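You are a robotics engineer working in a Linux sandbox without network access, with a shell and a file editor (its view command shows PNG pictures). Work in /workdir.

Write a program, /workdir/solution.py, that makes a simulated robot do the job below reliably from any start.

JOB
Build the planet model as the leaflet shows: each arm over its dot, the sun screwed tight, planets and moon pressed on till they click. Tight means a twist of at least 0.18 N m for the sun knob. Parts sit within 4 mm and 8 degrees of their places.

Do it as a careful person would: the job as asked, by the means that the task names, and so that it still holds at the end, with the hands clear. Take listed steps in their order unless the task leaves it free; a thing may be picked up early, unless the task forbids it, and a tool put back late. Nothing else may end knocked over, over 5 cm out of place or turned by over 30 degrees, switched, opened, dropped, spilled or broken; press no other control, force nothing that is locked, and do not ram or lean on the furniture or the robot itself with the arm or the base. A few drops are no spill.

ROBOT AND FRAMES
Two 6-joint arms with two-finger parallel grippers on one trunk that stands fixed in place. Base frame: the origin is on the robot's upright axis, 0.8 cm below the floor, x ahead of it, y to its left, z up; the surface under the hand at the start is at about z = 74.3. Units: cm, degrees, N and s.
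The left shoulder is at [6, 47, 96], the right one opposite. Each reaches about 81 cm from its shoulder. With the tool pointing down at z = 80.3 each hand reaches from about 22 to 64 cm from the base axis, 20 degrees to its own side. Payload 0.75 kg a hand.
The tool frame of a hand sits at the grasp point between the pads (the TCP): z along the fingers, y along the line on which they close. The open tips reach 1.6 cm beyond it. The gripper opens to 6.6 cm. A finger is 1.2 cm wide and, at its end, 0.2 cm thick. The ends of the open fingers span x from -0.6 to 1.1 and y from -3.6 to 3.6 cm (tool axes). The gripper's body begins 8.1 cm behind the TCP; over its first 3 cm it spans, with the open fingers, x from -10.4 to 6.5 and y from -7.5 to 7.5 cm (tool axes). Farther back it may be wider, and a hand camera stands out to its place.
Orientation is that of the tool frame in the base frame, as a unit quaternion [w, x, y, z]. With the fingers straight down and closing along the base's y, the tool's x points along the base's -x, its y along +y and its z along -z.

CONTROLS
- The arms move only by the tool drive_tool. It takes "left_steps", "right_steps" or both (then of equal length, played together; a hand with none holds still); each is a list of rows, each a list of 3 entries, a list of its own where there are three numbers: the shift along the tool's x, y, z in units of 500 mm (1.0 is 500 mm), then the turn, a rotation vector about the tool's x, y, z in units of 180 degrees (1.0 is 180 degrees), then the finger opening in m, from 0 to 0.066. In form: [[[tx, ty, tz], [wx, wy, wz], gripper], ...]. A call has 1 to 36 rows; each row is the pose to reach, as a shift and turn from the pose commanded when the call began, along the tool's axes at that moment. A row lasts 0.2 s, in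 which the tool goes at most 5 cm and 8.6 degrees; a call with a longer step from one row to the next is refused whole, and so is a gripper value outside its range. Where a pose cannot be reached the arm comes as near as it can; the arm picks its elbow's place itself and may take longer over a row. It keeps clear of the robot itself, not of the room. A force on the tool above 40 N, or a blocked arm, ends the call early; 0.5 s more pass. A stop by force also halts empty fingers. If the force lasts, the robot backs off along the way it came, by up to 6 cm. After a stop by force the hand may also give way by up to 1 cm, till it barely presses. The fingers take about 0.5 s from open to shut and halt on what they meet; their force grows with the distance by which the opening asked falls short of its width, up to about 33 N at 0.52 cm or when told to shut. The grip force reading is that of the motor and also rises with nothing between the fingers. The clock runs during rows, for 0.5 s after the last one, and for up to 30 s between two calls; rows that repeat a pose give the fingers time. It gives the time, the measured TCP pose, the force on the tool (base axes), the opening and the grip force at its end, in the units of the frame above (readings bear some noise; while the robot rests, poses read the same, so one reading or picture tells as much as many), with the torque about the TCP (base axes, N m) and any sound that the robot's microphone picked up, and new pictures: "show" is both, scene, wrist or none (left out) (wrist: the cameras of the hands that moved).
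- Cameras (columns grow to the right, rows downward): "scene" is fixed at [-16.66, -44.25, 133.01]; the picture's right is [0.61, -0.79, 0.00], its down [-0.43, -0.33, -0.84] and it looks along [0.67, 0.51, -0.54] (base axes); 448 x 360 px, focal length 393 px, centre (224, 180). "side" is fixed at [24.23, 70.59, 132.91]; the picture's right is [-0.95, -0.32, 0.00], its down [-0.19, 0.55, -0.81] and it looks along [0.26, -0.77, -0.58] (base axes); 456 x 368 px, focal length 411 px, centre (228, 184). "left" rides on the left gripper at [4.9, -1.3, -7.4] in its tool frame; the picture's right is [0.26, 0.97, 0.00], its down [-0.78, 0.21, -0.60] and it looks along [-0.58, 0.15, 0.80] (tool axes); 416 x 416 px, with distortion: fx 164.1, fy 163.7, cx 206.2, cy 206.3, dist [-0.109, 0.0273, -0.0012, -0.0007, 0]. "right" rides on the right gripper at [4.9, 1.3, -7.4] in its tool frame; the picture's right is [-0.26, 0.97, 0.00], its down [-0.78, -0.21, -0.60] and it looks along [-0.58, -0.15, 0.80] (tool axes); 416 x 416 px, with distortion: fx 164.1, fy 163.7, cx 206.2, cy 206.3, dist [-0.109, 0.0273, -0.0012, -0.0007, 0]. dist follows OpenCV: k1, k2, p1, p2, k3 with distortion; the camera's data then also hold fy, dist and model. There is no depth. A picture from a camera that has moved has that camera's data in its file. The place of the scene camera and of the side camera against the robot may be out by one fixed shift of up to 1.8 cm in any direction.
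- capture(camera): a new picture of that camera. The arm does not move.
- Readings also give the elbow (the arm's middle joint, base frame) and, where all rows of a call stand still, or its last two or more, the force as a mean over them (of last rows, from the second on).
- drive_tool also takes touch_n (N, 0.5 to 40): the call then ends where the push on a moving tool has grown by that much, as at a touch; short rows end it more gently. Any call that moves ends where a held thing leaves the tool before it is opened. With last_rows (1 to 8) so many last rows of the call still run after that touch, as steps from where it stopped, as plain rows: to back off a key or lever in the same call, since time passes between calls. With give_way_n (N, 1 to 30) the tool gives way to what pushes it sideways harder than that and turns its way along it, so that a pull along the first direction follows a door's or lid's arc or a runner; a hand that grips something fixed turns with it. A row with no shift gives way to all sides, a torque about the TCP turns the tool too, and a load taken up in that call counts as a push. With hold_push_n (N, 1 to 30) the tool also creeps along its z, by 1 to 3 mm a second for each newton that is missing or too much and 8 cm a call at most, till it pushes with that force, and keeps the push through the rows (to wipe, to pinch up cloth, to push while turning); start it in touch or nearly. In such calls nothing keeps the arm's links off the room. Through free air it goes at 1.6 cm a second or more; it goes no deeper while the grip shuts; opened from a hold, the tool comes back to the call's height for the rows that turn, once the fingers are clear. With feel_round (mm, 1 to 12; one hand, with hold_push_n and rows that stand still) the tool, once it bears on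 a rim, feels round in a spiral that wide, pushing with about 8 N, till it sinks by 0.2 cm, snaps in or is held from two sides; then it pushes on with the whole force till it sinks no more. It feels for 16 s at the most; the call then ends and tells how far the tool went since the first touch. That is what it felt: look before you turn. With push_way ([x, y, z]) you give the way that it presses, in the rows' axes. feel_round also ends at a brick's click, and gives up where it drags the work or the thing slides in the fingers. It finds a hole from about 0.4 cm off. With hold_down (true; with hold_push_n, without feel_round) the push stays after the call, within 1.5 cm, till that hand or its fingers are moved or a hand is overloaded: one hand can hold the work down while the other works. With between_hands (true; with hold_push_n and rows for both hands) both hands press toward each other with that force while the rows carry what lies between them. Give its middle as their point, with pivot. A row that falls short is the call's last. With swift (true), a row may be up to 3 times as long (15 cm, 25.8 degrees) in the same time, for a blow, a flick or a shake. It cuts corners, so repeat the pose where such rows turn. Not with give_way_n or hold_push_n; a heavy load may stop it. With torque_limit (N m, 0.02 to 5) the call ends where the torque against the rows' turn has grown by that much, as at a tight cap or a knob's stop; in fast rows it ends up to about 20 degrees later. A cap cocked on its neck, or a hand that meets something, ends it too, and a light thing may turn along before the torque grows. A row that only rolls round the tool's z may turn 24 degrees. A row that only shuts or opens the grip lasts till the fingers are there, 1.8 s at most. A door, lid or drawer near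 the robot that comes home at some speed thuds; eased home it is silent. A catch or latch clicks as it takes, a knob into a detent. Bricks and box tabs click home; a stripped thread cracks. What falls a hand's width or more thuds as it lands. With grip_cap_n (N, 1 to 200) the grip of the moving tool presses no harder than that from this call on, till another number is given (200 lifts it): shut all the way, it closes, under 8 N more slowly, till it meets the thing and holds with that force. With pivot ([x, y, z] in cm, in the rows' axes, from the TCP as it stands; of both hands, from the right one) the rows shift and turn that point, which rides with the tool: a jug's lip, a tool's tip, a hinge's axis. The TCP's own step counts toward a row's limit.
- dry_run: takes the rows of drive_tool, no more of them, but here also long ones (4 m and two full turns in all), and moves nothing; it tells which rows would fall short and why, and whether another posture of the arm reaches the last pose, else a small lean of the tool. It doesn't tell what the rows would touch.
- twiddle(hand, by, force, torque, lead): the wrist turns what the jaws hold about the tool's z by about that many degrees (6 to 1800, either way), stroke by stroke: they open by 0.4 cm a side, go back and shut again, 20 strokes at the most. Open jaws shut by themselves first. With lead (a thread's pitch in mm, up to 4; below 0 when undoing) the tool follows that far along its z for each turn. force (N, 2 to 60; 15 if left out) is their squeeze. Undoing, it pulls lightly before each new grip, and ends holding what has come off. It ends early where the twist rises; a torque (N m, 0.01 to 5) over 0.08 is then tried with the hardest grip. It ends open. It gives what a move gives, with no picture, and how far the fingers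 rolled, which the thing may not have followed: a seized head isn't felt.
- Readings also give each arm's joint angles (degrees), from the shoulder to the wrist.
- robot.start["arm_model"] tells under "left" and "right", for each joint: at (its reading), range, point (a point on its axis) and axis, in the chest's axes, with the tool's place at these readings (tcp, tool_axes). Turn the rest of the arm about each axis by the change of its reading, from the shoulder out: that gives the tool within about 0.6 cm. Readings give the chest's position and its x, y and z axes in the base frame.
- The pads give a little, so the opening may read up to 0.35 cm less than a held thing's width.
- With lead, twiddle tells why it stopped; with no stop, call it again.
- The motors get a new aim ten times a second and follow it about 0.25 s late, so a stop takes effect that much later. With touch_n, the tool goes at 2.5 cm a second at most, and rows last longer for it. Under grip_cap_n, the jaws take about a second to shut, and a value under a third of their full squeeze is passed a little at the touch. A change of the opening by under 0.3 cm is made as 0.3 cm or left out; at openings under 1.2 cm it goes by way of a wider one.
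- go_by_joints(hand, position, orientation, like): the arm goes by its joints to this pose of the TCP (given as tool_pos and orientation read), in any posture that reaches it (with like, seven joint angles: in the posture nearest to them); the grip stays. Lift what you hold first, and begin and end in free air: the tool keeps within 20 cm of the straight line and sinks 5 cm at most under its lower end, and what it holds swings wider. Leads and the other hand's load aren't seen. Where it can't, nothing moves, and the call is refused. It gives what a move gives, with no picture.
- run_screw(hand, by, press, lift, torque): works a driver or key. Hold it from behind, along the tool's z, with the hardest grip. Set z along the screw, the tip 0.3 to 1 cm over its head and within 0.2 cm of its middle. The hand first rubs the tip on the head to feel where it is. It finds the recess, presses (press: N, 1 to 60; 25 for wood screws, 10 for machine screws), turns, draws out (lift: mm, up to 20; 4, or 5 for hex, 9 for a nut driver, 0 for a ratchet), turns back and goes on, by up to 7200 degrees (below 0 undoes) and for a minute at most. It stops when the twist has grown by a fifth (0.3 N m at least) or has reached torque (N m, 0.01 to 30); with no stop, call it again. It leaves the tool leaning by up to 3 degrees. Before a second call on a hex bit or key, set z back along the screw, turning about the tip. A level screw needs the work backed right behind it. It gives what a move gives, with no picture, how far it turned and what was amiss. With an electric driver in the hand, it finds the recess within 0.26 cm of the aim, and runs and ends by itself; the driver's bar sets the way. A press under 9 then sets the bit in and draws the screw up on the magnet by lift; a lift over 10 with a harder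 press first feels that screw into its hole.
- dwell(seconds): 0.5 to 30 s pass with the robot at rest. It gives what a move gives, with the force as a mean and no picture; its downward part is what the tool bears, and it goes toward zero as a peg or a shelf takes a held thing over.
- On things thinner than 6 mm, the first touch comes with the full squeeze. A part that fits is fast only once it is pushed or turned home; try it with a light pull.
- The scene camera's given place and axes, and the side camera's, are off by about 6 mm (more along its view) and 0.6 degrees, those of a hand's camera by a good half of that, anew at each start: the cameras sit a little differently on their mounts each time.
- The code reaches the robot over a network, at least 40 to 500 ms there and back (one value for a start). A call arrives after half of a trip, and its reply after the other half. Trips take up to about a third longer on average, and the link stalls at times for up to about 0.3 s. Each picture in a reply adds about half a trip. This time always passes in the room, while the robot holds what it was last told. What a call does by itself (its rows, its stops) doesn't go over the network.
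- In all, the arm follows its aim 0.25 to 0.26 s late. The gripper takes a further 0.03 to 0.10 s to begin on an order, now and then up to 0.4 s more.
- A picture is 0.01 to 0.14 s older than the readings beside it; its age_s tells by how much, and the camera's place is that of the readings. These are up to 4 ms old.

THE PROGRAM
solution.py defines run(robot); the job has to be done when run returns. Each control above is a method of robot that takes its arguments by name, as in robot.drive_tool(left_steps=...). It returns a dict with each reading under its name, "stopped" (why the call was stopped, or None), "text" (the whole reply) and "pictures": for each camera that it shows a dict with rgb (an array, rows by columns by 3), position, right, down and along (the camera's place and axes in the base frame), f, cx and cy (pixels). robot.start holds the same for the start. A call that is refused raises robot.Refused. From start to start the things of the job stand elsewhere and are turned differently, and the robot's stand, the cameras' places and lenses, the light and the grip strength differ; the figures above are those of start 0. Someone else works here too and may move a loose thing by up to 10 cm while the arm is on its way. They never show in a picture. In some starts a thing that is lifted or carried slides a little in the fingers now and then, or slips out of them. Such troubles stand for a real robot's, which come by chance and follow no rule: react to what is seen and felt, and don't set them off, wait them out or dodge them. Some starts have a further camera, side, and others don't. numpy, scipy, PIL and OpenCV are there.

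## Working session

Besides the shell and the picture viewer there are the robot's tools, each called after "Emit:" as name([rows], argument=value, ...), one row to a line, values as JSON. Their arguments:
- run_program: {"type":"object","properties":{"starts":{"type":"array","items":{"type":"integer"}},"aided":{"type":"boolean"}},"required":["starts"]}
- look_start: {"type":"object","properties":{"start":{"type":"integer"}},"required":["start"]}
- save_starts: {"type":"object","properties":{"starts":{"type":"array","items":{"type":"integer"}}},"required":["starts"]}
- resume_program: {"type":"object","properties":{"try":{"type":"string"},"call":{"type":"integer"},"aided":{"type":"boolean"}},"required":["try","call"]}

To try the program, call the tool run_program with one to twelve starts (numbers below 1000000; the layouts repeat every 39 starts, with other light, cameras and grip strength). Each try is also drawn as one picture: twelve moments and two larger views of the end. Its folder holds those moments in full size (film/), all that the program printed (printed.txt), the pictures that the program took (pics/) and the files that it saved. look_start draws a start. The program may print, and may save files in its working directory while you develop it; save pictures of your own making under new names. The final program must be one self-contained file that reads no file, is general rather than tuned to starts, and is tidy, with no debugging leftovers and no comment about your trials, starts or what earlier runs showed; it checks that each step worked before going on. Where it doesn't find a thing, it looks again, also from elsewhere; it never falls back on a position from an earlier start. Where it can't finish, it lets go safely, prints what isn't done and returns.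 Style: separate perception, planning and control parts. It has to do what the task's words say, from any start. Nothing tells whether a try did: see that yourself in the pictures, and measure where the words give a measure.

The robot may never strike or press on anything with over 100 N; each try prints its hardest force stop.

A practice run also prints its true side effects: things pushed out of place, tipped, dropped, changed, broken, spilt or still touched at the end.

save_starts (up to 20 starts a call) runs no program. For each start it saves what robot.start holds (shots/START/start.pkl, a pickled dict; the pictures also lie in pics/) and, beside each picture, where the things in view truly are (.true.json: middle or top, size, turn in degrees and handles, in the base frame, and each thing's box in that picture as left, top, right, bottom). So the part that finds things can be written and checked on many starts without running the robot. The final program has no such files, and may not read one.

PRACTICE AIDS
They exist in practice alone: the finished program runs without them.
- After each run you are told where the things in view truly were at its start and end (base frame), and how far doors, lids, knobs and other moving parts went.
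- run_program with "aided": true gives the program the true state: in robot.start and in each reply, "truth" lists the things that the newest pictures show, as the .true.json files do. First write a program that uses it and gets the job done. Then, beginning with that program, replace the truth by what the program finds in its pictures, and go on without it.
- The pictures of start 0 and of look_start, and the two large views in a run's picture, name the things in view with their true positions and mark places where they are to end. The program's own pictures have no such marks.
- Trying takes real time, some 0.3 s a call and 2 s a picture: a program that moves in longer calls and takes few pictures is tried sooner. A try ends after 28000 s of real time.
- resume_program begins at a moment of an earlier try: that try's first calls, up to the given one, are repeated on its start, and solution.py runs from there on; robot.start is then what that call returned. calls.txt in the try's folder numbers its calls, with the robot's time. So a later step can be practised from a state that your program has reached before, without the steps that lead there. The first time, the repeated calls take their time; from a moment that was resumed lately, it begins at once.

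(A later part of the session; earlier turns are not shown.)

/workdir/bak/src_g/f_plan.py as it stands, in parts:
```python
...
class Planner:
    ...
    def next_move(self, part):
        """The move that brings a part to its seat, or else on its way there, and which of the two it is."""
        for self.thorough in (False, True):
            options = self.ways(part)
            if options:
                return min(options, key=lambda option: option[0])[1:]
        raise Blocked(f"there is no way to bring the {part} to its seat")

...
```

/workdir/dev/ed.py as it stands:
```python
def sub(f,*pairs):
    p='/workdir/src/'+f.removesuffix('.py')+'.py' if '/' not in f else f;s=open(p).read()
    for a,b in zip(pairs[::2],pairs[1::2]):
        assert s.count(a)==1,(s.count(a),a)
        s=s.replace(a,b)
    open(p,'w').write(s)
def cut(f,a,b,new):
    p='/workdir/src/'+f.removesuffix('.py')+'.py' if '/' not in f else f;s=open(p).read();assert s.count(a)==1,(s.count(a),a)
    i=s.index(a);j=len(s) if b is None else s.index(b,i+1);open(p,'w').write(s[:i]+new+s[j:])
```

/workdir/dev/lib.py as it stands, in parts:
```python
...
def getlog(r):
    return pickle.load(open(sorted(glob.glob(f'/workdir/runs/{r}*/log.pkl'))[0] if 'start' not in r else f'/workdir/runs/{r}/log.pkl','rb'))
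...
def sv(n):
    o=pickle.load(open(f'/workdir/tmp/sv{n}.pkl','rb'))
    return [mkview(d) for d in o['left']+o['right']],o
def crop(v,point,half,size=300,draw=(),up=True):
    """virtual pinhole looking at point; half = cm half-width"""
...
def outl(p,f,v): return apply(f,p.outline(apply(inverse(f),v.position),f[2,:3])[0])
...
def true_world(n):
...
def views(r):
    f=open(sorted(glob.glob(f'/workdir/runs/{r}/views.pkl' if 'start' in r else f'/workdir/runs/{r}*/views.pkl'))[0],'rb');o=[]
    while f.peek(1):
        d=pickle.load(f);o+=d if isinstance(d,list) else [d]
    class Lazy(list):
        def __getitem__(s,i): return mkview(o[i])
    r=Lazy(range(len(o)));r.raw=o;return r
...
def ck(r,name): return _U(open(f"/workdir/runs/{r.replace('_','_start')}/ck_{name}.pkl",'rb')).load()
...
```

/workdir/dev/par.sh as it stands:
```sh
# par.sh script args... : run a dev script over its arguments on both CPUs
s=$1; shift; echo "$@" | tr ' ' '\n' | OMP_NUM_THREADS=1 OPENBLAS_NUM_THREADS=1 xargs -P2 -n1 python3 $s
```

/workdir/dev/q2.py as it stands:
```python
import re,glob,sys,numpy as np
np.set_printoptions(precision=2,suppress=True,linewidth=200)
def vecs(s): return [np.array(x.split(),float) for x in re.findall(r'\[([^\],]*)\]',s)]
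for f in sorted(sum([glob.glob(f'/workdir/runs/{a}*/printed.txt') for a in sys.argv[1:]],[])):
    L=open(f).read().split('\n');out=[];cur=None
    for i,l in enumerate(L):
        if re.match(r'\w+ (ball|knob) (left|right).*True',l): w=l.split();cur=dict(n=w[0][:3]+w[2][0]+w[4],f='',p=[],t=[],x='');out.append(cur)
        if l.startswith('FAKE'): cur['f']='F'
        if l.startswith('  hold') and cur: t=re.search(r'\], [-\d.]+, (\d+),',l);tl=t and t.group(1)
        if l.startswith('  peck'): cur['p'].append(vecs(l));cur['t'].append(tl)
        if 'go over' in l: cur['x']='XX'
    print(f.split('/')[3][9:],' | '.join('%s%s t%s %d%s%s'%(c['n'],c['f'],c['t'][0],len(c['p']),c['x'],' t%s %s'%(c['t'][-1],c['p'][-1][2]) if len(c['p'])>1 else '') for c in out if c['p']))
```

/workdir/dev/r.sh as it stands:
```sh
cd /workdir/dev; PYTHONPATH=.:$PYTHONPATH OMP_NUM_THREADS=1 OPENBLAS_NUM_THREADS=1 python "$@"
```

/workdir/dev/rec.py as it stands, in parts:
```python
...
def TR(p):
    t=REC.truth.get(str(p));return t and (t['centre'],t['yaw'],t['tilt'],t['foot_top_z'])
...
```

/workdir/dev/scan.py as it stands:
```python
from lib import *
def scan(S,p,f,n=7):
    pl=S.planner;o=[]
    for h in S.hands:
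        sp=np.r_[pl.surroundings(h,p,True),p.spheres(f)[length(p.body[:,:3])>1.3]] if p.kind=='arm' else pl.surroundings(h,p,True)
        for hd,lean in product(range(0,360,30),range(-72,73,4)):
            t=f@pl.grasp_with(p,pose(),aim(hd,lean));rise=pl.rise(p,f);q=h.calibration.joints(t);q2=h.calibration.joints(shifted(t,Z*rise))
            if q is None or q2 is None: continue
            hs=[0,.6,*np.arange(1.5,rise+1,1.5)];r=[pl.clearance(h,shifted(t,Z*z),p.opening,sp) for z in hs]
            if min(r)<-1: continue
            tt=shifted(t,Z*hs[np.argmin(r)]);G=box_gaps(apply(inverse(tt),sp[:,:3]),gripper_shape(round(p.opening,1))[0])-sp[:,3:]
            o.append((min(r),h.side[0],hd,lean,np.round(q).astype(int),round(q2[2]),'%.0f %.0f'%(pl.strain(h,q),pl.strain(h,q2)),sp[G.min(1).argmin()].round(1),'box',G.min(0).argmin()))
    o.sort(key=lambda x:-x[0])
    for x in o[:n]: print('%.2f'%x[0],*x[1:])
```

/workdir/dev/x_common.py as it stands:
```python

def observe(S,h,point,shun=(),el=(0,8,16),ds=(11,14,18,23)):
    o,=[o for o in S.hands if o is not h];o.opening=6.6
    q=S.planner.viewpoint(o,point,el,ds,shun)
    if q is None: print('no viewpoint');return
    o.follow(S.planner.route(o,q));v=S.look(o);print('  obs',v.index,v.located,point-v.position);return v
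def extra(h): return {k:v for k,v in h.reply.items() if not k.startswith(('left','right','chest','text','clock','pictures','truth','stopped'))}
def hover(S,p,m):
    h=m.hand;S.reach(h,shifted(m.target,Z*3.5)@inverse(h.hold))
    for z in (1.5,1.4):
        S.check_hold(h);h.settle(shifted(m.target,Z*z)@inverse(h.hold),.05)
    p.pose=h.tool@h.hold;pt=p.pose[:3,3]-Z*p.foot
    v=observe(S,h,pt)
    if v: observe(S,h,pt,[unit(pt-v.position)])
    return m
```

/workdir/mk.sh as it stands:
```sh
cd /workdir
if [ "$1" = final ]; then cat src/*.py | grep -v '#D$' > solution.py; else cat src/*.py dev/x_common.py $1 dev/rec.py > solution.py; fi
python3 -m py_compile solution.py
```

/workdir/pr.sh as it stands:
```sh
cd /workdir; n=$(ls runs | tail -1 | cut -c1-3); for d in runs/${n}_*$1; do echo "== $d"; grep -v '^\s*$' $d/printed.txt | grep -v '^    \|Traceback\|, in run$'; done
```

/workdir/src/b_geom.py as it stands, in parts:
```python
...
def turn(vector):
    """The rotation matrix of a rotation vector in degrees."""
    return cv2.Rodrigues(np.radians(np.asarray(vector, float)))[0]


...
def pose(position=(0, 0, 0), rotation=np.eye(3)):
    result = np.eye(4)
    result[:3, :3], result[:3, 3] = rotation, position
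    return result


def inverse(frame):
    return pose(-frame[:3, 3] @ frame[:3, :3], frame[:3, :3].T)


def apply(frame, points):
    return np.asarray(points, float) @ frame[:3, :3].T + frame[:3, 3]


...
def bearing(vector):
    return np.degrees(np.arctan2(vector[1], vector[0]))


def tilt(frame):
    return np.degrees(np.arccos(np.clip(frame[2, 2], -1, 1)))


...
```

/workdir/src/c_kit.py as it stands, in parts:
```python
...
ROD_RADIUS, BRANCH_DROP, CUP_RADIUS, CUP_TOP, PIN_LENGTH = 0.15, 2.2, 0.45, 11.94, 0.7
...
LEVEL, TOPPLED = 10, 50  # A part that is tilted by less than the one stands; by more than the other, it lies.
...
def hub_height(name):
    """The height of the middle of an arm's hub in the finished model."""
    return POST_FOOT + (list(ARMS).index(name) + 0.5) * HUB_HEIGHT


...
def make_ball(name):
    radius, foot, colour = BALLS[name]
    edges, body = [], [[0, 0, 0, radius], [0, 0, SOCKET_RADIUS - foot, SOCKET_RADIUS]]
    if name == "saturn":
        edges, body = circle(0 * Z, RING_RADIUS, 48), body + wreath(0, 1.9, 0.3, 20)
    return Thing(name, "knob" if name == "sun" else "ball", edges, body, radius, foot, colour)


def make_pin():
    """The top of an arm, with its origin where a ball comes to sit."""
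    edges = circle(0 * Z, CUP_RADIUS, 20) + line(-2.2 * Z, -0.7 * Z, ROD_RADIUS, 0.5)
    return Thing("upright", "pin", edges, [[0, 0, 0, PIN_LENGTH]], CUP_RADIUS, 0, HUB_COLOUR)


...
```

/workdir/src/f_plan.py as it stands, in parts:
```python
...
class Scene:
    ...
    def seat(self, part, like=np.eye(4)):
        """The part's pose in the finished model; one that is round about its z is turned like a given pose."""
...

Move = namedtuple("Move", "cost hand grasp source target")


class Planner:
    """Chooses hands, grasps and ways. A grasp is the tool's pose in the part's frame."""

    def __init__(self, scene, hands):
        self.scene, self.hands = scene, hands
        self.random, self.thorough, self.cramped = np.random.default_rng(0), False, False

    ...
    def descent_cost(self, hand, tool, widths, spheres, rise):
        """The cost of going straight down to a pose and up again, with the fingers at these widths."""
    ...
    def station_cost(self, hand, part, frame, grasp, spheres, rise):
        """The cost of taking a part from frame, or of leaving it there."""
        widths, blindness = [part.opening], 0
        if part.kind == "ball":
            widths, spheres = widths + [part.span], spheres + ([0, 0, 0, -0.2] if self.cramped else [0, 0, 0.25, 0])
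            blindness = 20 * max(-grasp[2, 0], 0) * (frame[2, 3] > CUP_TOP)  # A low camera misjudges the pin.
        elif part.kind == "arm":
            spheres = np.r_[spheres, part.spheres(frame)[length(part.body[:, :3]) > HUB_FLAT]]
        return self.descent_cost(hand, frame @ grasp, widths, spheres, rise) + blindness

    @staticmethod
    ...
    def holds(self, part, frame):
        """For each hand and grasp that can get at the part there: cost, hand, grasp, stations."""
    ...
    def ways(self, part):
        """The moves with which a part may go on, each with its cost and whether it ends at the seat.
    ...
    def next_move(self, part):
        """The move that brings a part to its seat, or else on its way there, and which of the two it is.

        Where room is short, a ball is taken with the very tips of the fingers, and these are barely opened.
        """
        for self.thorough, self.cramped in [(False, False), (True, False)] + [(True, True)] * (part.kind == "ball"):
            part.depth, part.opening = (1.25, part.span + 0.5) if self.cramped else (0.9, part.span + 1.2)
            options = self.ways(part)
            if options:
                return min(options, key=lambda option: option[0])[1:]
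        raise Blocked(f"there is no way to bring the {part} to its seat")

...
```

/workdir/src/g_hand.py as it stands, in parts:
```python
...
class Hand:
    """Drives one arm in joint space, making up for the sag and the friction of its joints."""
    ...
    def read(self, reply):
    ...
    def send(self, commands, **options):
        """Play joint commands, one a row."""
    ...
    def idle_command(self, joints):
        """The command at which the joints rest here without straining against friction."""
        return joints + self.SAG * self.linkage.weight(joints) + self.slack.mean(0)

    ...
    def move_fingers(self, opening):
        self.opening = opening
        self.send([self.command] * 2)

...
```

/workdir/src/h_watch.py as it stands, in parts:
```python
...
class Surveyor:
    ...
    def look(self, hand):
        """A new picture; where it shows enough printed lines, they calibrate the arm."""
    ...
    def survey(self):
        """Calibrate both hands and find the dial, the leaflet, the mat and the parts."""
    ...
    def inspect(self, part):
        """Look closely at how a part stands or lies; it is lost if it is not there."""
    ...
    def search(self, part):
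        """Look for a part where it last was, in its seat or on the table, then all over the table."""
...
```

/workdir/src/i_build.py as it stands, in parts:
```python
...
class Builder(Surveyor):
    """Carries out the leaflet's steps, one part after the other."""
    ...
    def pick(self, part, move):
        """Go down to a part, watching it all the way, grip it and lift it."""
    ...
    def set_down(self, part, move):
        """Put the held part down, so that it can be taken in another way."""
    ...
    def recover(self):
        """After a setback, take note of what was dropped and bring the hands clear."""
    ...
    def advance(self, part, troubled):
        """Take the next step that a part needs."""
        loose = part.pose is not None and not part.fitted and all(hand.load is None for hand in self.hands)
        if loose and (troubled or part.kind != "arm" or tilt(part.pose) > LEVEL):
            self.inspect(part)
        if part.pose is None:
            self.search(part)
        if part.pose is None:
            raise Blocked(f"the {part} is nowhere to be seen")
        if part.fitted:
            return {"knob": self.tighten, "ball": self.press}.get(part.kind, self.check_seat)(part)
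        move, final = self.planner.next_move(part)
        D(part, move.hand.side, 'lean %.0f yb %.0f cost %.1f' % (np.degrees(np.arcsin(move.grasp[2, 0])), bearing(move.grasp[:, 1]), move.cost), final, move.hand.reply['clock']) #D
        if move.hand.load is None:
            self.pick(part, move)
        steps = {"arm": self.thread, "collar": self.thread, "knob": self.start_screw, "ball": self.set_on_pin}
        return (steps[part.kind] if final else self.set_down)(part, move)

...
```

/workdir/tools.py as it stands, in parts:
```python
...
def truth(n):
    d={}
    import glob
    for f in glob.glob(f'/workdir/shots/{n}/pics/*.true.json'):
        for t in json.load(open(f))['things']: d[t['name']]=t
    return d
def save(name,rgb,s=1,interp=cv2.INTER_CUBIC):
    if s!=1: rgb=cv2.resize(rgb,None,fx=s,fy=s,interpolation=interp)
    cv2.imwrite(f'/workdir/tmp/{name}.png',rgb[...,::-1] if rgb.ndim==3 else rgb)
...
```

```bash
cd /workdir; cat > /tmp/e.py <<'E'
from ed import *
sub('f_plan','''[(False, False), (True, False)] + [(True, True)] * (part.kind == "ball"):''','''((False, False), (True, False), (True, True)):''',
'Where room is short, a ball is taken','Where room is short, it is taken',
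'''        widths, blindness = [part.opening], 0
        if part.kind == "ball":
            widths, spheres = widths + [part.span], spheres + ([0, 0, 0, -0.2] if self.cramped else [0, 0, 0.25, 0])
''','''        widths, blindness, margin = [part.opening], 0, 0
        if part.kind == "ball":
            widths, margin = widths + [part.span], [0, 0, 0.25, 0]
''','''        return self.descent_cost(hand, frame @ grasp, widths, spheres, rise) + blindness
''','''        spheres = spheres + ([0, 0, 0, -0.2] if self.cramped else margin)
        return self.descent_cost(hand, frame @ grasp, widths, spheres, rise) + blindness
''')
E
sh dev/r.sh /tmp/e.py; ls tmp/sv*.pkl | wc -l; cat > /tmp/b.py <<'E'
from lib import *
for r,c,k in (('048_54','marsarm0',2),('048_85','mercuryarm0',5)):
    S=ck(r,c);p=S.scene.parts[k];t=time.time();m,f=S.planner.next_move(p);print(m.cost,m.hand.side,np.degrees(np.arcsin(m.grasp[2,0])),bearing(m.grasp[:,1]),f,time.time()-t)
print(S.hands[0].linkage.limits.T)
got={}
for f in sorted(glob.glob('/workdir/runs/*/ck_saturnarm.pkl')): got[int(f.split('start')[1].split('/')[0])%39]=f.split('/')[3]
print(len(got),sorted(set(range(39))-set(got)),list(got.values()))
print(sv(3)[1].keys())
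E
sh dev/r.sh /tmp/b.py; grep -n "class Linkage" -A62 src/b_geom.py | grep -A32 "def solve" | cut -d- -f2-
```

```text
14
14.277548861449558 left -33.0 -149.99999999999997 True 4.325526714324951
    def solve(self, tool):
        """The joints with the elbow up and the wrist bent down; None if out of reach."""
        wrist = tool[:3, 3] - tool[:3, 2] * self.tool - self.shoulder
        cosine = (wrist @ wrist - self.upper ** 2 - self.fore ** 2) / (2 * self.upper * self.fore)
        if abs(cosine) > 1:
            return None
        bend = np.arccos(cosine)
        lift = (np.arctan2(length(wrist[:2]), wrist[2])
                - np.arctan2(self.fore * np.sin(bend), self.upper + self.fore * cosine))
        rest = (turn(Z * bearing(wrist)) @ turn(Y * np.degrees(lift + bend))).T @ tool[:3, :3]
        return np.array([bearing(wrist), np.degrees(lift) - self.crook,
                         np.degrees(bend) + self.crook, bearing(rest[:, 2]),
                         np.degrees(np.arccos(np.clip(rest[2, 2], -1, 1))),
                         bearing(rest[2] * [-1, 1, 0])])

    def torques(self, joints, force):
        """The joint torques (N m) with which the tool exerts a force."""
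        pivots, axes, tool = self.chain(joints)
        return (np.cross(tool[:3, 3] - pivots, force) * axes).sum(1) / 100

    def weight(self, joints):
        """Roughly the torques (N m) that the arm's own weight puts on the joints."""
        pivots, axes, tool = self.chain(joints)
        loads = ((0.3 * pivots[1] + 0.7 * pivots[2], 2), (0.4 * pivots[2] + 0.6 * pivots[3], 3),
                 (apply(tool, [-1.5, 0, -11]), 6))
        total = np.zeros(6)
        for centre, carried_by in loads:
            lever = centre - pivots
            total[:carried_by] += (lever[:, 0] * axes[:, 1] - lever[:, 1] * axes[:, 0])[:carried_by]
        return 0.077 * total
Traceback (most recent call last):
  File "/tmp/b.py", line 3, in <module>
    S=ck(r,c);p=S.scene.parts[k];t=time.time();m,f=S.planner.next_move(p);print(m.cost,m.hand.side,np.degrees(np.arcsin(m.grasp[2,0])),bearing(m.grasp[:,1]),f,time.time()-t)
                                                   ~~~~~~~~~~~~~~~~~~~^^^
  File "/workdir/src/f_plan.py", line 330, in next_move
    raise Blocked(f"there is no way to bring the {part} to its seat")
lib.Blocked: there is no way to bring the mercury arm to its seat
```

```bash
cd /workdir; cat > /tmp/b.py <<'E'
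from scan import *
S=ck('048_85','mercuryarm0');p=S.scene.parts[5];pl=S.planner;pl.thorough=pl.cramped=True;p.depth,p.opening=1.25,3.1
scan(S,p,p.pose,8);print(len(pl.holds(p,p.pose)),len(pl.holds(p,S.scene.seat(p))))
print(S.hands[0].linkage.limits.T)
got={}
for f in sorted(glob.glob('/workdir/runs/*/ck_saturnarm.pkl')): got[int(f.split('start')[1].split('/')[0])%39]=f.split('/')[3]
print(len(got),sorted(set(range(39))-set(got)),*got.values())
print(S.scene.leaflet.pose[:3,3])
E
sh dev/r.sh /tmp/b.py; ls tmp/sv*.pkl | tr '\n' ' '
```

```text
0.01 r 330 -28 [ 30  71  31  10  56 -27] 30 inf 2 [ 11.1 -15.5   3.4   0.3] box 7
-0.10 r 0 -44 [ 23  77  24  40  63 -74] 28 inf inf [ 19.9 -18.7   7.6   1.8] box 0
-0.12 r 180 40 [ 24  82  14  34  69 112] 21 inf inf [ 19.9 -18.7   7.6   1.8] box 0
-0.17 r 0 -48 [ 22  75  31  47  60 -81] 34 inf 3 [ 16.4 -16.3   1.6   1.8] box 6
-0.25 r 90 36 [  41   74   27  -32   62 -121] 28 inf inf [ 11.4 -13.4   0.7   0.2] box 25
-0.25 r 270 -40 [ 42  72  33 -39  57  65] 34 inf 1 [ 11.4 -13.4   0.7   0.2] box 14
-0.25 r 270 -36 [ 41  76  24 -32  63  58] 25 inf inf [ 11.4 -13.4   0.7   0.2] box 14
-0.25 r 330 -32 [ 30  66  42  14  47 -31] 42 1 0 [ 11.1 -15.5   3.4   0.3] box 7
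0 70
[[-175. -104.    2. -175. -105. -175.]
 [ 175.   70.  178.  175.  126.  175.]]
35 [16, 30, 35, 36] 041_start52 036_start17 036_start19 039_start59 036_start21 036_start22 036_start23 048_start63 036_start25 036_start27 036_start29 036_start31 048_start85 041_start50 046_start57 039_start65 041_start67 041_start32 045_start33 041_start34 041_start37 041_start38 041_start41 041_start42 041_start47 048_start39 048_start40 048_start43 048_start44 048_start45 048_start48 048_start49 048_start51 048_start53 048_start54
[13.51  1.29 -0.8 ]
tmp/sv0.pkl tmp/sv1.pkl tmp/sv10.pkl tmp/sv14.pkl tmp/sv15.pkl tmp/sv16.pkl tmp/sv18.pkl tmp/sv2.pkl tmp/sv26.pkl tmp/sv3.pkl tmp/sv30.pkl tmp/sv35.pkl tmp/sv36.pkl tmp/sv6.pkl 
```

```bash
cd /workdir; cat > /tmp/e.py <<'E'
from ed import *
sub('f_plan','''Move = namedtuple("Move", "cost hand grasp source target")
''','''Move = namedtuple("Move", "cost hand grasp source target")
# Where room is short, plans are sought more finely, then with less margin, and at last
# with the part in the very tips of the fingers, which are barely opened.
Effort = namedtuple("Effort", "thorough cramped depth jaw_room")
EFFORTS = [Effort(False, False, 0.9, 1.2), Effort(True, False, 0.9, 1.2),
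           Effort(True, True, 0.9, 1.2), Effort(True, True, 1.25, 0.5)]
''','self.random, self.thorough, self.cramped = np.random.default_rng(0), False, False','self.random, self.effort = np.random.default_rng(0), EFFORTS[0]')
cut('f_plan','        """The move that brings a part to its seat, or else','            options = self.ways(part)','''        """The move that brings a part to its seat, or else on its way there, and which of the two it is."""
        for self.effort in EFFORTS:
            part.depth, part.opening = self.effort.depth, part.span + self.effort.jaw_room
''')
p='/workdir/src/f_plan.py';s=open(p).read().replace('self.thorough','self.effort.thorough').replace('self.cramped','self.effort.cramped');open(p,'w').write(s)
sub('i_build',"move.cost), final,","move.cost), EFFORTS.index(self.planner.effort), final,")
E
sh dev/r.sh /tmp/e.py; grep -n "class Calibration" -A75 src/d_view.py | cut -d- -f2- | head -80
```

```text
275:class Calibration:
    """A Kalman filter for how joint readings map to the gripper's true pose on the mat.

    The state: the robot's place (6), the joints' offsets (6), their sag under weight (6),
    their scale errors (6) and the seat of the gripper on the wrist (6).
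    """

    PRIOR = np.r_[[3, 3, 2, 0.3, 0.3, 8], [1, 1.5, 1.5, 3, 3, 4], [0, 0.15, 0.3, 0.4, 0.4, 0],
                  [0.008] * 6, [0.6] * 3, [0.4] * 3]
    DRIFT = np.r_[[0.05] * 3, [0] * 3, [0.04] * 3, [0.12] * 3, [0] * 18]
    NOISE = np.r_[[0.015] * 3, [0.04] * 3]

    def __init__(self, linkage, stand):
        self.linkage, self.stand = linkage, stand
        self.state, self.covariance = np.zeros(30), np.diag(self.PRIOR ** 2)
        self.last_joints = None

    def base(self):
        """The pose of the robot's base frame."""
        return nudged(self.stand, self.state[:6])

    def joint_errors(self, joints, state, weight=None):
        weight = self.linkage.weight(joints) if weight is None else weight
        return state[6:12] + state[12:18] * weight + state[18:24] * joints

    def tool(self, joints, state=None, weight=None):
        state = self.state if state is None else state
        wrist = self.linkage.forward(joints + self.joint_errors(joints, state, weight))
        return nudged(self.stand, state[:6]) @ wrist @ nudged(pose(), state[24:])

    def joints(self, tool):
        """The readings at which the gripper truly has this pose, or None."""
        true = self.linkage.solve(inverse(self.base()) @ tool @ inverse(nudged(pose(), self.state[24:])))
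        if true is None:
            return None
        weight = self.linkage.weight(true - self.state[6:12])
        return (true - self.state[6:12] - self.state[12:18] * weight) / (1 + self.state[18:24])

    def slopes(self, joints, mount, state):
        weight = self.linkage.weight(joints)
        camera = self.tool(joints, state, weight) @ mount
        return camera, np.array([difference(self.tool(joints, state + 1e-4 * step, weight) @ mount, camera)
                                 for step in np.eye(30)]).T / 1e-4

    def predict(self, joints, mount):
        """The camera's likely pose and the covariance of that."""
        if self.last_joints is not None:
            travel = min(np.abs(joints - self.last_joints).sum() / 60, 1.0)
            self.covariance = self.covariance + np.diag(self.DRIFT ** 2) * (0.15 + travel)
        self.last_joints = joints
        camera, slopes = self.slopes(joints, mount, self.state)
        return camera, slopes @ self.covariance @ slopes.T

    def correct(self, joints, mount, seen, information):
        noise = np.linalg.inv(information + 1e-3 * np.eye(6)) + np.diag(self.NOISE ** 2)
        state = self.state
        for _ in range(3):
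            camera, slopes = self.slopes(joints, mount, state)
            gain = self.covariance @ slopes.T @ np.linalg.inv(slopes @ self.covariance @ slopes.T + noise)
            state = self.state + gain @ (difference(seen, camera) + slopes @ (state - self.state))
        self.state, self.covariance = state, self.covariance - gain @ slopes @ self.covariance

    def reseat(self, old_mount, new_mount):
        """Keep the camera's pose as it is while its place on the gripper is revised."""
        seat = nudged(pose(), self.state[24:]) @ old_mount @ inverse(new_mount)
        self.state[24:] = difference(seat, pose())
```

```bash
cd /workdir; cat > dev/u10.py <<'E'
from lib import *
got={}
for f in sorted(glob.glob('/workdir/runs/*/ck_saturnarm.pkl')):
    if f.split('/')[3][:3] not in('045','046'): got[int(f.split('start')[1].split('/')[0])%39]=f.split('/')[3].replace('start','')
rng=np.random.default_rng(1)
def world(n):
    sc,H,pl=true_world(n);c=sc.dial.pose[:3,3];sc.mat=np.array([c+[-19,-33,-.8],c+[14,33,0]])
    for p in sc.parts:
        if p.pose is not None: p.pose[2,3]=p.foot
    if n in got:
        S=ck(got[n],'saturnarm');M=sc.dial.pose@inverse(S.scene.dial.pose)
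        M=inverse(M);sc.dial.pose=M@sc.dial.pose
        for p,q in zip(sc.parts,S.scene.parts): p.pose=q.pose
        for h in H: h.calibration.stand=M@h.calibration.stand
        sc.mat,sc.clutter,sc.leaflet.pose=S.scene.mat,S.scene.clutter,S.scene.leaflet.pose
    return sc,H,pl
def level(pl,p,f):
    for k,pl.effort in enumerate(EFFORTS):
        p.depth,p.opening=pl.effort.depth,p.span+pl.effort.jaw_room
        if pl.holds(p,f): return k
    return 'X'
if __name__=='__main__':
  for n in map(int,sys.argv[1:]):
    R={}
    for k in range(4):
        sc,H,pl=world(n);dz=rng.uniform(-1,1)
        for h in H: h.calibration.state[6:12]=rng.normal(0,[1,1.5,1.5,3,3,4]);h.calibration.state[:3]=[*rng.normal(0,.5,2),dz]
        for p in sc.parts:
            if p.pose is not None: R.setdefault(str(p)+' src',[]).append(level(pl,p,p.pose))
            R.setdefault(str(p)+' seat',[]).append(level(pl,p,sc.seat(p)))
            p.pose=sc.seat(p);p.fitted=True
            if p.round and k<2:
                try: (pl.touch if p.kind=='ball' else pl.sweep)(p)
                except Blocked: R.setdefault(str(p)+' fasten',[]).append('X')
    print(n,*[k+' '+''.join(map(str,v))+';' for k,v in R.items() if any(v)],flush=True)
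E
cd dev; time sh par.sh u10.py $(seq 0 38)
```

```text
1 mercury ball src 1111; moon ball src 2222;
0
2
3 venus arm src 1211; mercury ball src 1111;
4
5
6 spacer collar src XXXX;
7 mercury arm src 1111;
8
9
10
11
12 moon ball src 1111;
13 venus ball src 2222;
14
15 mars arm seat 1011; mercury arm src XXXX; mercury ball seat 3333;
16
17 mercury ball src 1111;
18
19
20 mercury arm src XXXX; venus ball src 1111; moon ball src 2222;
21
23
22 moon ball src 2222;
25
24
27 mercury arm src XXXX;
26 venus ball src 2222;
28 venus ball src 2222;
29
30
31 mercury ball src 2222;
32 venus ball src 2222;
34
33 moon ball src 2222;
Still running in the background as job /tmp/bash_jobs.1000/561ef3c26b63 (pid 8230).
```

```bash
cd /workdir; sleep 45; tail -4 /tmp/bash_jobs.1000/561ef3c26b63/stdout; cat > /tmp/b.py <<'E'
from u10 import *
from scan import scan
class S: pass
for n,k in ((6,6),(15,5),(20,5),(27,5)):
    S.scene,S.hands,S.planner=world(n);p=S.scene.parts[k];t=truth(n)[str(p)];print(n,got[n],p.pose[:3,3],'%.0f %.0f'%(bearing(p.pose[:,0]),tilt(p.pose)),t['centre'],t['yaw'],t['tilt'])
    for q in S.scene.parts[:k]: q.pose=S.scene.seat(q)
    p.pose=pose(np.r_[p.pose[:2,3],p.foot],turn(Z*bearing(p.pose[:,0])));print(level(S.planner,p,p.pose))
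E
sh dev/r.sh /tmp/b.py
```

```text
33 moon ball src 2222;
35
36
37
6 048_45 [ 8.95 11.94  0.14] 16 18 [58.5, 13.1, 74.5] 40.0 0
0
15 048_54 [ 17.69 -25.46  -0.13] -121 131 [69.4, -24.2, 76.4] -115.0 29
1
20 039_59 [ 12.4  -23.42  -0.  ] -26 7 [64.2, -23.2, 76.2] -24.0 0
0
27 036_27 [ 12.65 -21.93   0.53] 70 40 [62.4, -24.3, 75.1] -97.0 0
0
```

```bash
cd /workdir; sh pr.sh 43 | sed -n '/checkpoint saturnball/,$p' | grep -v '^  \(let up\|opened\|at\) ' | tail -22 | cut -c1-220; cat > /tmp/b.py <<'E'
from lib import *
VV=views('048_start43');last=None
for i,d in enumerate(VV.raw):
    t=d['truth'].get('jupiter ball');s=t and (t['centre'],t['tilt'])
    if s!=last: print(i,d['call'],d['by'],d['side'],d['load'],s,d['poses']['jupiter ball'] is not None and d['poses']['jupiter ball'][:3,3]);last=s
for i,(n,k,r) in enumerate(getlog('048_start43')):
    if 'thud' in str(r.get('heard')): print(i,n,list(k),r['clock'],r['heard'])
E
sh dev/r.sh /tmp/b.py
```

```text
  hold 221 True [-0.01 -0.02  0.   -0.   -0.    0.  ] 2.94 ([46.4, -5.3, 89.6], -151.0, 7, [87.6, 91.6])
  peck 8 [-0.15 -0.06  0.94] [-0.18 -0.04  0.65] [-0.17  0.04  0.62] [-0.17  0.04  0.62]
  hold 222 True [-0.   -0.01  0.   -0.   -0.    0.  ] 2.93 ([46.2, -5.4, 89.3], -150.0, 10, [87.2, 91.4])
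  peck 9 [-0.02 -0.09  1.01] [-0.04 -0.01  0.69] [-0.17 -0.04  0.22] [-0.18  0.23 -0.13]
  !! thud None
  !! thud, thud None
Setback: the jupiter ball is not where it was
checkpoint jupiterball1 call 1082
  on seat? False ([21.6, 30.4, 1.5], -107.0, 55, [-1.4, 4.3])
Setback: the jupiter ball is nowhere to be seen
checkpoint jupiterball2 call 1166
  on seat? False ([21.6, 30.4, 1.5], -107.0, 55, [-1.4, 4.3])
  found jupiter ball [14.05  5.91  0.54] [-2.26 -5.4  13.84] tilt 0 ([21.6, 30.4, 1.5], -107.0, 55, [-1.4, 4.3]) [266, 267, 268, 269]
  inspect jupiter ball False [270, 271, 272] 3 ([21.6, 30.4, 1.5], -107.0, 55, [-1.4, 4.3])
Setback: the jupiter ball is nowhere to be seen
checkpoint jupiterball3 call 1264
  found jupiter ball [27.11  8.31  1.9 ] [14.05  5.91  0.54] tilt 0 ([21.6, 30.4, 1.5], -107.0, 55, [-1.4, 4.3]) [305, 306, 307, 308]
  inspect jupiter ball False [] 0 ([21.6, 30.4, 1.5], -107.0, 55, [-1.4, 4.3])
Setback: the jupiter ball is nowhere to be seen
checkpoint jupiterball4 call 1349
Not done: jupiter ball
real 3243 cpu 157 views 341
0 4 tour left None ([42.7, -28.6, 76.1], 0) False
108 484 tighten left None ([42.7, -28.5, 76.1], 0) [ -3.89 -28.7    1.9 ]
109 491 tighten left None ([42.7, -28.6, 76.1], 0) [ -3.89 -28.7    1.9 ]
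129 612 check_hold right venus ball ([42.7, -28.5, 76.1], 0) [ -3.89 -28.7    1.9 ]
153 721 press left None ([42.7, -28.6, 76.1], 0) [ -3.89 -28.7    1.9 ]
166 797 views_of right None ([42.7, -28.5, 76.1], 0) [ -3.89 -28.7    1.9 ]
173 821 check_hold right moon ball ([42.7, -28.6, 76.1], 0) [ -3.89 -28.7    1.9 ]
193 935 views_of left None ([42.7, -28.5, 76.1], 0) [ -3.89 -28.7    1.9 ]
211 1010 check_hold right jupiter ball ([42.7, -28.6, 82.1], 0) [ -3.9  -28.74   1.9 ]
212 1012 set_on_pin right jupiter ball ([44.0, -8.1, 92.4], 0) [ -3.84 -28.8    7.99]
213 1014 set_on_pin right jupiter ball ([46.6, -1.3, 92.3], 1) [ -3.84 -28.8    7.99]
214 1017 check_hold right jupiter ball ([46.5, -5.4, 89.2], 0) [ -3.84 -28.8    7.99]
215 1023 check_hold right jupiter ball ([46.5, -5.5, 89.4], 0) [-2.24 -5.42 15.1 ]
216 1035 check_hold right jupiter ball ([46.6, -5.3, 89.3], 1) [-2.14 -5.45 15.22]
217 1041 check_hold right jupiter ball ([46.2, -5.4, 89.1], 2) [-2.12 -5.24 15.19]
218 1046 check_hold right jupiter ball ([46.4, -5.5, 89.0], 3) [-2.48 -5.41 14.9 ]
219 1050 check_hold right jupiter ball ([46.4, -5.5, 89.1], 4) [-2.26 -5.44 14.83]
220 1056 check_hold right jupiter ball ([46.3, -5.4, 88.9], 6) [-2.31 -5.47 14.94]
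221 1063 check_hold right jupiter ball ([46.4, -5.3, 89.6], 7) [-2.44 -5.39 14.73]
222 1071 check_hold right jupiter ball ([46.2, -5.4, 89.3], 10) [-2.31 -5.27 15.37]
223 1082 press right None ([21.6, 30.4, 1.5], 55) [-2.26 -5.4  13.84]
1079 drive_tool ['right_steps'] 1773.2 thud
1080 drive_tool ['right_steps'] 1775.0 thud, thud
```

```bash
cd /workdir; sh pr.sh 43 | sed -n '/checkpoint jupiterball call/,/thud/p' | grep 'peck\|lean\|pin\|let up\|opened' | cut -c1-220; python dev/q2.py 048; cat > /tmp/b.py <<'E'
from lib import *
VV=views('048_start43');ims=[];p=make_ball('jupiter')
for i in (212,213,214,218,222):
    v=VV[i];d=VV.raw[i];pin=apply(d['poses']['jupiter arm'],np.array([10,0,CUP_TOP-hub_height('jupiter')]));f=v.pose@inverse(d['mount'])@d['hold']
    ims.append(crop(v,pin if i<214 else f[:3,3]-Z,1.6 if i<214 else 3,340,[outl(make_pin(),pose(pin),v),outl(p,f,v)]))
save('a',np.hstack(ims))
E
sh dev/r.sh /tmp/b.py
```

```text
jupiter ball right lean 30 yb -90 cost 0.9 True 1678.0
  pin [ 0.09  0.03  0.    0.   -0.    0.4 ] merit 0.57 [212, 213]
  peck 1 [ 0.04 -0.03  0.79] [ 0.07 -0.09  0.57] [ 0.06 -0.1   0.55] [ 0.06 -0.1   0.55]
  peck 2 [0.22 0.06 0.97] [0.13 0.09 0.63] [0.14 0.12 0.61] [0.14 0.12 0.61]
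  peck 3 [-0.06  0.05  0.86] [-0.11  0.05  0.62] [-0.07  0.07  0.57] [-0.07  0.07  0.57]
  peck 4 [-0.   -0.01  0.82] [0.11 0.01 0.57] [0.1  0.03 0.58] [0.1  0.03 0.58]
  peck 5 [ 0.01 -0.06  0.89] [ 0.  -0.1  0.6] [ 0.01 -0.07  0.59] [ 0.01 -0.07  0.59]
  peck 6 [-0.05 -0.05  0.82] [-0.04  0.02  0.56] [-0.06  0.05  0.57] [-0.06  0.05  0.57]
  peck 7 [-0.07 -0.07  0.89] [-0.06  0.04  0.54] [-0.1   0.05  0.54] [-0.1   0.05  0.54]
  peck 8 [-0.15 -0.06  0.94] [-0.18 -0.04  0.65] [-0.17  0.04  0.62] [-0.17  0.04  0.62]
  peck 9 [-0.02 -0.09  1.01] [-0.04 -0.01  0.69] [-0.17 -0.04  0.22] [-0.18  0.23 -0.13]
  let up 0 [-0.01  0.01 -0.01]
39 sunr35 t0 1 | venr30 t1 2 t1 [0.1  0.01 0.14] | merl30 t0 1 | marl35 t0 1 | moor30 t0 2 t1 [0.02 0.03 0.05] | earr30 t0 2 t0 [-0.07 -0.01  0.13] | satl30 t0 1 | jupr30 t9 8 t9 [-0.28 -0.22 -0.01] | jupr30 t0 1
40 sunl30 t0 1 | venl-35 t0 1 | merl35 t0 1 | marl35 t1 1 | moor35 t1 1 | earr35 t1 1 | satl30 t0 1 | jupr35 t1 1
43 sunl30 t0 1 | venr40 t1 3 t0 [0.07 0.17 0.12] | merl30 t0 1 | marl30 t0 1 | moor30 t0 3 t4 [-0.02  0.01  0.01] | earr35 t1 2 t0 [ 0.02 -0.    0.22] | satl30 t0 1 | jupr30 t0 9 t10 [-0.17 -0.04  0.22]
44 sunr35 t1 2 t1 [-0.03 -0.01  0.04] | venl22 t1 1 | merr40 t0 1 | marl30 t0 1 | moor30 t1 1 | earr30 t1 1 | satl30 t1 1 | jupr30 t4 10XX t5 [ 0.13 -0.07  0.61] | jupr30 t2 1
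45 sunr30 t0 2 t0 [-0.01  0.04  0.06] | venr30 t0 1 | merr30 t0 1 | marl40 t0 1 | moor30 t1 5 t1 [-0.06  0.03  0.01] | earr30 t0 1 | satl30 t0 1 | jupr30 t0 1
48 sunl30 t0 1 | venl22 t0 2 t1 [-0.05 -0.03  0.05] | merr40 t0 1 | marl30 t0 1 | moor30 t0 1 | earr30 t1 1 | satl30 t1 1 | jupr30 t0 1
49 sunl35 t1 1 | venl35 t0 1 | merr35 t1 3 t0 [-0.1   0.05 -0.03] | marl30 t0 1 | moor35 t0 1 | earl35 t0 1 | satl30 t0 1 | jupl35 t0 1
51 sunl30 t0 1 | venl30 t0 1 | merr40 t1 1 | marl30 t1 1 | moor30 t0 1 | earr30 t1 1 | satl30 t0 2 t0 [ 0.02 -0.02  0.2 ] | jupr35 t3 6 t4 [-0.15  0.03  0.06]
53 sunr35 t1 1 | venr40 t0 10XX t1 [-0.1   0.1   0.47] | venr35 t0 1 | merl30 t0 1 | marl35 t0 2 t1 [-0.01 -0.02  0.01] | moor30 t0 1 | earr30 t1 1 | satl30 t1 2 t0 [-0.03  0.02  0.2 ] | jupr30 t7 1
54 
63 
85 
```

View /workdir/tmp/a.png

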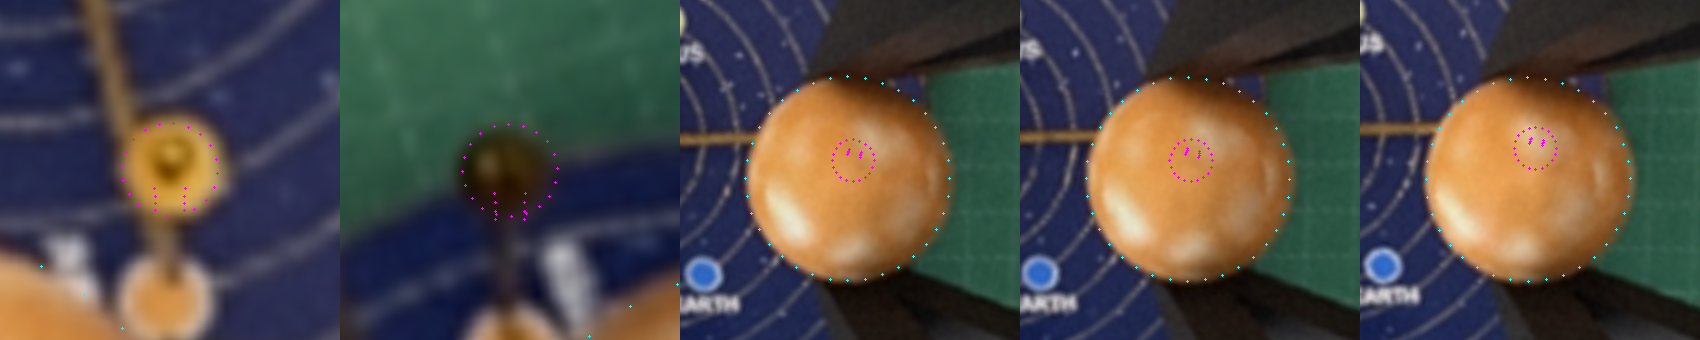

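```bash
cd /workdir; cat > dev/q3.py <<'E'
from lib import *
import itertools
for r in sorted(sum([glob.glob(f'/workdir/runs/{a}*') for a in sys.argv[1:]],[])):
    R=views(r.split('/')[-1]).raw;o=''
    for n,g in itertools.groupby(R,lambda d:d['load']):
        g=list(g)
        if not n.endswith(('ball','knob')): continue
        T=[d['truth'][n]['tilt'] for d in g]
        if any(d['by']=='set_on_pin' for d in g) and (n[0]=='j' or max(T)>2): o+=' %s %s w%.2f %s |'%(n[:3],g[0]['side'][0],g[0]['width'],','.join(map(str,T)))+str(g[-1]['hold'][:3,3])
    if o: print(r[-11:],o)
E
sh dev/r.sh q3.py 041 048
```

```text
041_start32  jup r w2.92 2,2,2,3,2 |[ 0.39 -0.03  0.88]
041_start33  jup r w2.94 2,2,2,2 |[ 0.43 -0.03  0.87]
041_start37  moo r w1.20 1,0,1,0,2,2,3 |[ 0.27 -0.04  1.04] jup r w3.09 1,1,0,0,3,3 |[ 0.46 -0.02  0.8 ]
041_start38  jup r w2.90 3,4,4,3,2 |[ 0.7  -0.07  0.81]
041_start41  jup r w2.98 4,4,5,4,4,5,4,4,5 |[ 0.41 -0.03  0.78]
041_start42  jup r w2.97 6,6,6,6,6,5,3,4 |[ 0.6  -0.07  0.83]
041_start47  jup r w2.91 0,0,0,0 |[ 0.4  -0.04  0.85]
041_start50  jup r w3.00 1,1,1,1,2 |[0.48 0.01 0.91]
041_start52  sat l w4.20 2,3,2,3 |[0.38 0.01 0.91] jup r w2.93 0,0,0,0 |[ 0.4  -0.04  0.88]
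041_start57  jup r w2.92 5,6,6,6 |[ 0.33 -0.    0.93]
041_start67  jup r w3.00 2,2,2,3,2 |[ 0.51 -0.03  0.95]
048_start39  jup r w2.92 9,9,8,9,8,9,9,9,9,9,9 |[ 0.08 -0.01  0.97] jup r w2.95 0,0,0,0 |[ 0.38 -0.    0.91]
048_start40  jup r w2.95 1,1,1,1 |[ 0.41 -0.06  0.87]
048_start43  moo r w1.21 0,0,0,0,0,4 |[ 0.27 -0.08  0.95] jup r w2.97 0,0,1,0,0,1,2,3,4,6,7,10 |[ 0.43 -0.08  0.8 ]
048_start44  jup r w2.94 2,2,4,4,5,4,5,4,4,5,4,4,5,5,5 |[ 0.49 -0.04  0.74] jup r w2.94 2,2,2,2 |[ 0.45 -0.03  0.77]
048_start45  jup r w3.00 0,0,0,0 |[ 0.26 -0.03  1.12]
048_start48  jup r w2.93 0,0,0,0 |[ 0.43 -0.07  0.86]
048_start49  jup l w2.94 0,0,0,0 |[0.37 0.03 0.9 ]
048_start51  jup r w2.94 1,3,3,3,3,3,3,3,4 |[ 0.37 -0.    0.89]
048_start53  jup r w2.94 7,7,7,7 |[ 0.27 -0.04  0.91]
```

```bash
cd /workdir; cat > dev/x_j.py <<'E'


def run(robot):
    S=Builder(robot);S.survey();p=S.scene.parts[-1];pl=S.planner;so=Hand.set_opening
    for k in range(15):
        mode='ABCDE'[k%5]
        try:
            if p.pose is None: S.search(p)
            if k==0 or tilt(p.pose)>LEVEL: S.inspect(p)
            if tilt(p.pose)>LEVEL: print('toppled');return
            p.depth={'B':.4,'E':0}.get(mode,.9)
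            c,h,g,st=min(pl.holds(p,pose(p.pose[:3,3])),key=lambda o:o[0]+min(s[0] for s in o[3]));f=sorted(st,key=lambda s:s[0])[min(k//5*2,len(st)-1)][1]
            def close(h,o):
                if o==0 and mode=='C':
                    so(h,p.span+.5)
                    for d in (.15,-.2,-.55): h.move_fingers(p.span+d)
                if o==0 and mode=='D':
                    h.send([h.idle_command(h.joints)]);h.opening=0;h.send([h.command]*2,grip_cap_n=6);h.send([h.command]*2,grip_cap_n=200)
                so(h,o)
                if o==0: S.look(h);h.t0=TR(p)[2]
            Hand.set_opening=close;m=Move(0,h,g,f,f);y0=TR(p)[1];S.pick(p,m)
            print('RES',mode,h.t0,TR(p)[2],'dyaw',TR(p)[1]-y0,h.width,h.hold[:3,3]-[.37,0,p.depth])
            S.set_down(p,m);p.pose=pose(p.pose[:3,3])
        except Setback as e: print('Setback',e);S.recover()
E
sh mk.sh dev/x_j.py
```

```text
(no output)
```

Emit:
run_program(starts=[53,42,44], aided=true)

```text
start 53: the program ran to its end; ended at 647 s after 449 calls; force stops 0; side effects: none; picture: runs/049_start53/film.png
truly, at the start (base frame, cm): star dial middle [48.2, -0.1, 81.5], turned -91.0 degrees; saturn arm middle [33.0, 23.7, 80.1], turned -91.0 degrees; jupiter arm middle [32.5, -24.0, 79.5], turned -91.0 degrees; mars arm middle [39.0, 24.8, 78.9], turned -91.0 degrees; earth arm middle [38.5, -24.0, 78.2], turned -91.0 degrees; venus arm middle [47.3, 18.4, 77.6], turned -125.0 degrees; mercury arm middle [51.2, -32.7, 76.9], turned 175.0 degrees; spacer collar middle [46.8, 33.1, 75.8], turned 124.0 degrees; saturn ball middle [57.8, 31.2, 76.7], turned 52.0 degrees; jupiter ball middle [53.3, -23.5, 77.0], turned -113.0 degrees; mars ball middle [56.1, 24.4, 76.2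], turned 74.0 degrees; earth ball middle [68.5, -28.8, 75.3], turned 32.0 degrees; moon ball middle [44.1, -28.6, 76.0], turned -78.0 degrees; venus ball middle [38.0, 16.1, 76.4], turned 71.0 degrees; mercury ball middle [30.4, -6.1, 76.1], turned 19.0 degrees; sun knob middle [33.3, -12.1, 77.4], turned -91.0 degrees
truly, at the end (base frame, cm): star dial middle [48.2, 0.0, 81.5], turned -91.0 degrees; saturn arm middle [33.0, 23.7, 80.1], turned -91.0 degrees; jupiter arm middle [32.6, -24.0, 79.5], turned -91.0 degrees; mars arm middle [39.0, 24.8, 78.9], turned -91.0 degrees; earth arm middle [38.6, -24.0, 78.2], turned -91.0 degrees; venus arm middle [47.3, 18.4, 77.6], turned -125.0 degrees; mercury arm middle [51.2, -32.7, 76.9], turned 175.0 degrees; spacer collar middle [46.8, 33.1, 75.8], turned 124.0 degrees; saturn ball middle [57.8, 31.2, 76.7], turned 52.0 degrees; jupiter ball middle [54.3, -22.8, 77.0], turned -111.0 degrees; mars ball middle [56.1, 24.4, 76.2], turned 74.0 degrees; earth ball middle [68.5, -28.8, 75.3], turned 32.0 degrees; moon ball middle [44.1, -28.6, 76.0], turned -78.0 degrees; venus ball middle [38.0, 16.1, 76.4], turned 71.0 degrees; mercury ball middle [30.4, -6.1, 76.1], turned 19.0 degrees; sun knob middle [33.3, -12.1, 77.4], turned -91.0 degrees

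start 42: the program ran to its end; ended at 151 s after 56 calls; force stops 0; side effects: none; picture: runs/049_start42/film.png
truly, at the start (base frame, cm): star dial middle [54.3, 0.3, 81.0], turned -84.0 degrees; saturn arm middle [44.8, 32.3, 79.5], turned -175.0 degrees; jupiter arm middle [41.6, -25.3, 79.0], turned -84.0 degrees; mars arm middle [42.2, 23.9, 78.4], turned -84.0 degrees; earth arm middle [47.6, -24.6, 77.7], turned -84.0 degrees; venus arm middle [59.9, 22.6, 77.1], turned 98.0 degrees; mercury arm middle [57.2, -22.5, 76.4], turned -145.0 degrees; spacer collar middle [61.7, 35.2, 75.3], turned -155.0 degrees; saturn ball middle [56.3, 29.5, 76.2], turned 98.0 degrees; jupiter ball middle [69.0, -15.8, 76.5], turned 161.0 degrees; mars ball middle [47.9, 18.1, 75.7], turned 126.0 degrees; earth ball middle [56.6, -16.1, 75.9], turned 145.0 degrees; moon ball middle [38.0, -26.1, 75.5], turned 148.0 degrees; venus ball middle [36.2, 18.6, 75.9], turned 105.0 degrees; mercury ball middle [63.1, -19.2, 75.6], turned 50.0 degrees; sun knob middle [38.5, -10.4, 76.9], turned -27.0 degrees
truly, at the end (base frame, cm): star dial middle [54.3, 0.3, 81.0], turned -84.0 degrees; saturn arm middle [44.8, 32.3, 79.5], turned -175.0 degrees; jupiter arm middle [41.6, -25.3, 79.0], turned -84.0 degrees; mars arm middle [42.2, 23.9, 78.4], turned -84.0 degrees; earth arm middle [47.6, -24.6, 77.7], turned -84.0 degrees; venus arm middle [59.9, 22.6, 77.1], turned 98.0 degrees; mercury arm middle [57.2, -22.5, 76.4], turned -145.0 degrees; spacer collar middle [61.7, 35.2, 75.3], turned -155.0 degrees; saturn ball middle [56.3, 29.5, 76.2], turned 98.0 degrees; jupiter ball middle [69.0, -15.8, 76.5], turned 161.0 degrees; mars ball middle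 [47.9, 18.1, 75.7], turned 126.0 degrees; earth ball middle [56.6, -16.1, 75.9], turned 145.0 degrees; moon ball middle [38.0, -26.1, 75.5], turned 148.0 degrees; venus ball middle [36.2, 18.6, 75.9], turned 105.0 degrees; mercury ball middle [63.1, -19.2, 75.6], turned 50.0 degrees; sun knob middle [38.5, -10.4, 76.9], turned -27.0 degrees

start 44: the program ran to its end; ended at 162 s after 58 calls; force stops 0; side effects: none; picture: runs/049_start44/film.png
truly, at the start (base frame, cm): star dial middle [48.1, 3.7, 80.9], turned -89.0 degrees; saturn arm middle [32.3, 27.0, 79.5], turned -89.0 degrees; jupiter arm middle [33.1, -20.7, 78.9], turned -89.0 degrees; mars arm middle [38.3, 28.3, 78.3], turned -89.0 degrees; earth arm middle [39.1, -20.5, 77.5], turned -89.0 degrees; venus arm middle [57.6, 31.3, 76.9], turned 150.0 degrees; mercury arm middle [50.5, -25.0, 76.3], turned -72.0 degrees; spacer collar middle [50.9, 28.9, 75.2], turned -89.0 degrees; saturn ball middle [30.6, 13.9, 76.0], turned -104.0 degrees; jupiter ball middle [58.0, -20.3, 76.3], turned -12.0 degrees; mars ball middle [44.0, 22.1, 75.6], turned -79.0 degrees; earth ball middle [63.1, -25.1, 75.8], turned -168.0 degrees; moon ball middle [32.5, -4.1, 75.4], turned 92.0 degrees; venus ball middle [48.4, 33.9, 75.7], turned 155.0 degrees; mercury ball middle [42.2, -29.0, 75.5], turned -65.0 degrees; sun knob middle [33.5, -8.7, 76.7], turned -89.0 degrees
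truly, at the end (base frame, cm): star dial middle [48.1, 3.7, 80.9], turned -89.0 degrees; saturn arm middle [32.3, 27.0, 79.5], turned -89.0 degrees; jupiter arm middle [33.1, -20.7, 78.9], turned -89.0 degrees; mars arm middle [38.3, 28.3, 78.3], turned -89.0 degrees; earth arm middle [39.1, -20.5, 77.5], turned -89.0 degrees; venus arm middle [57.6, 31.3, 76.9], turned 150.0 degrees; mercury arm middle [50.5, -25.0, 76.3], turned -72.0 degrees; spacer collar middle [50.9, 28.9, 75.2], turned -89.0 degrees; saturn ball middle [30.6, 13.9, 76.0], turned -104.0 degrees; jupiter ball middle [52.9, -16.2, 76.3], turned 115.0 degrees; mars ball middle [44.0, 22.1, 75.6], turned -79.0 degrees; earth ball middle [63.1, -25.1, 75.8], turned -168.0 degrees; moon ball middle [32.5, -4.1, 75.4], turned 92.0 degrees; venus ball middle [48.4, 33.9, 75.7], turned 155.0 degrees; mercury ball middle [42.2, -29.0, 75.5], turned -65.0 degrees; sun knob middle [33.5, -8.7, 76.7], turned -89.0 degrees
```

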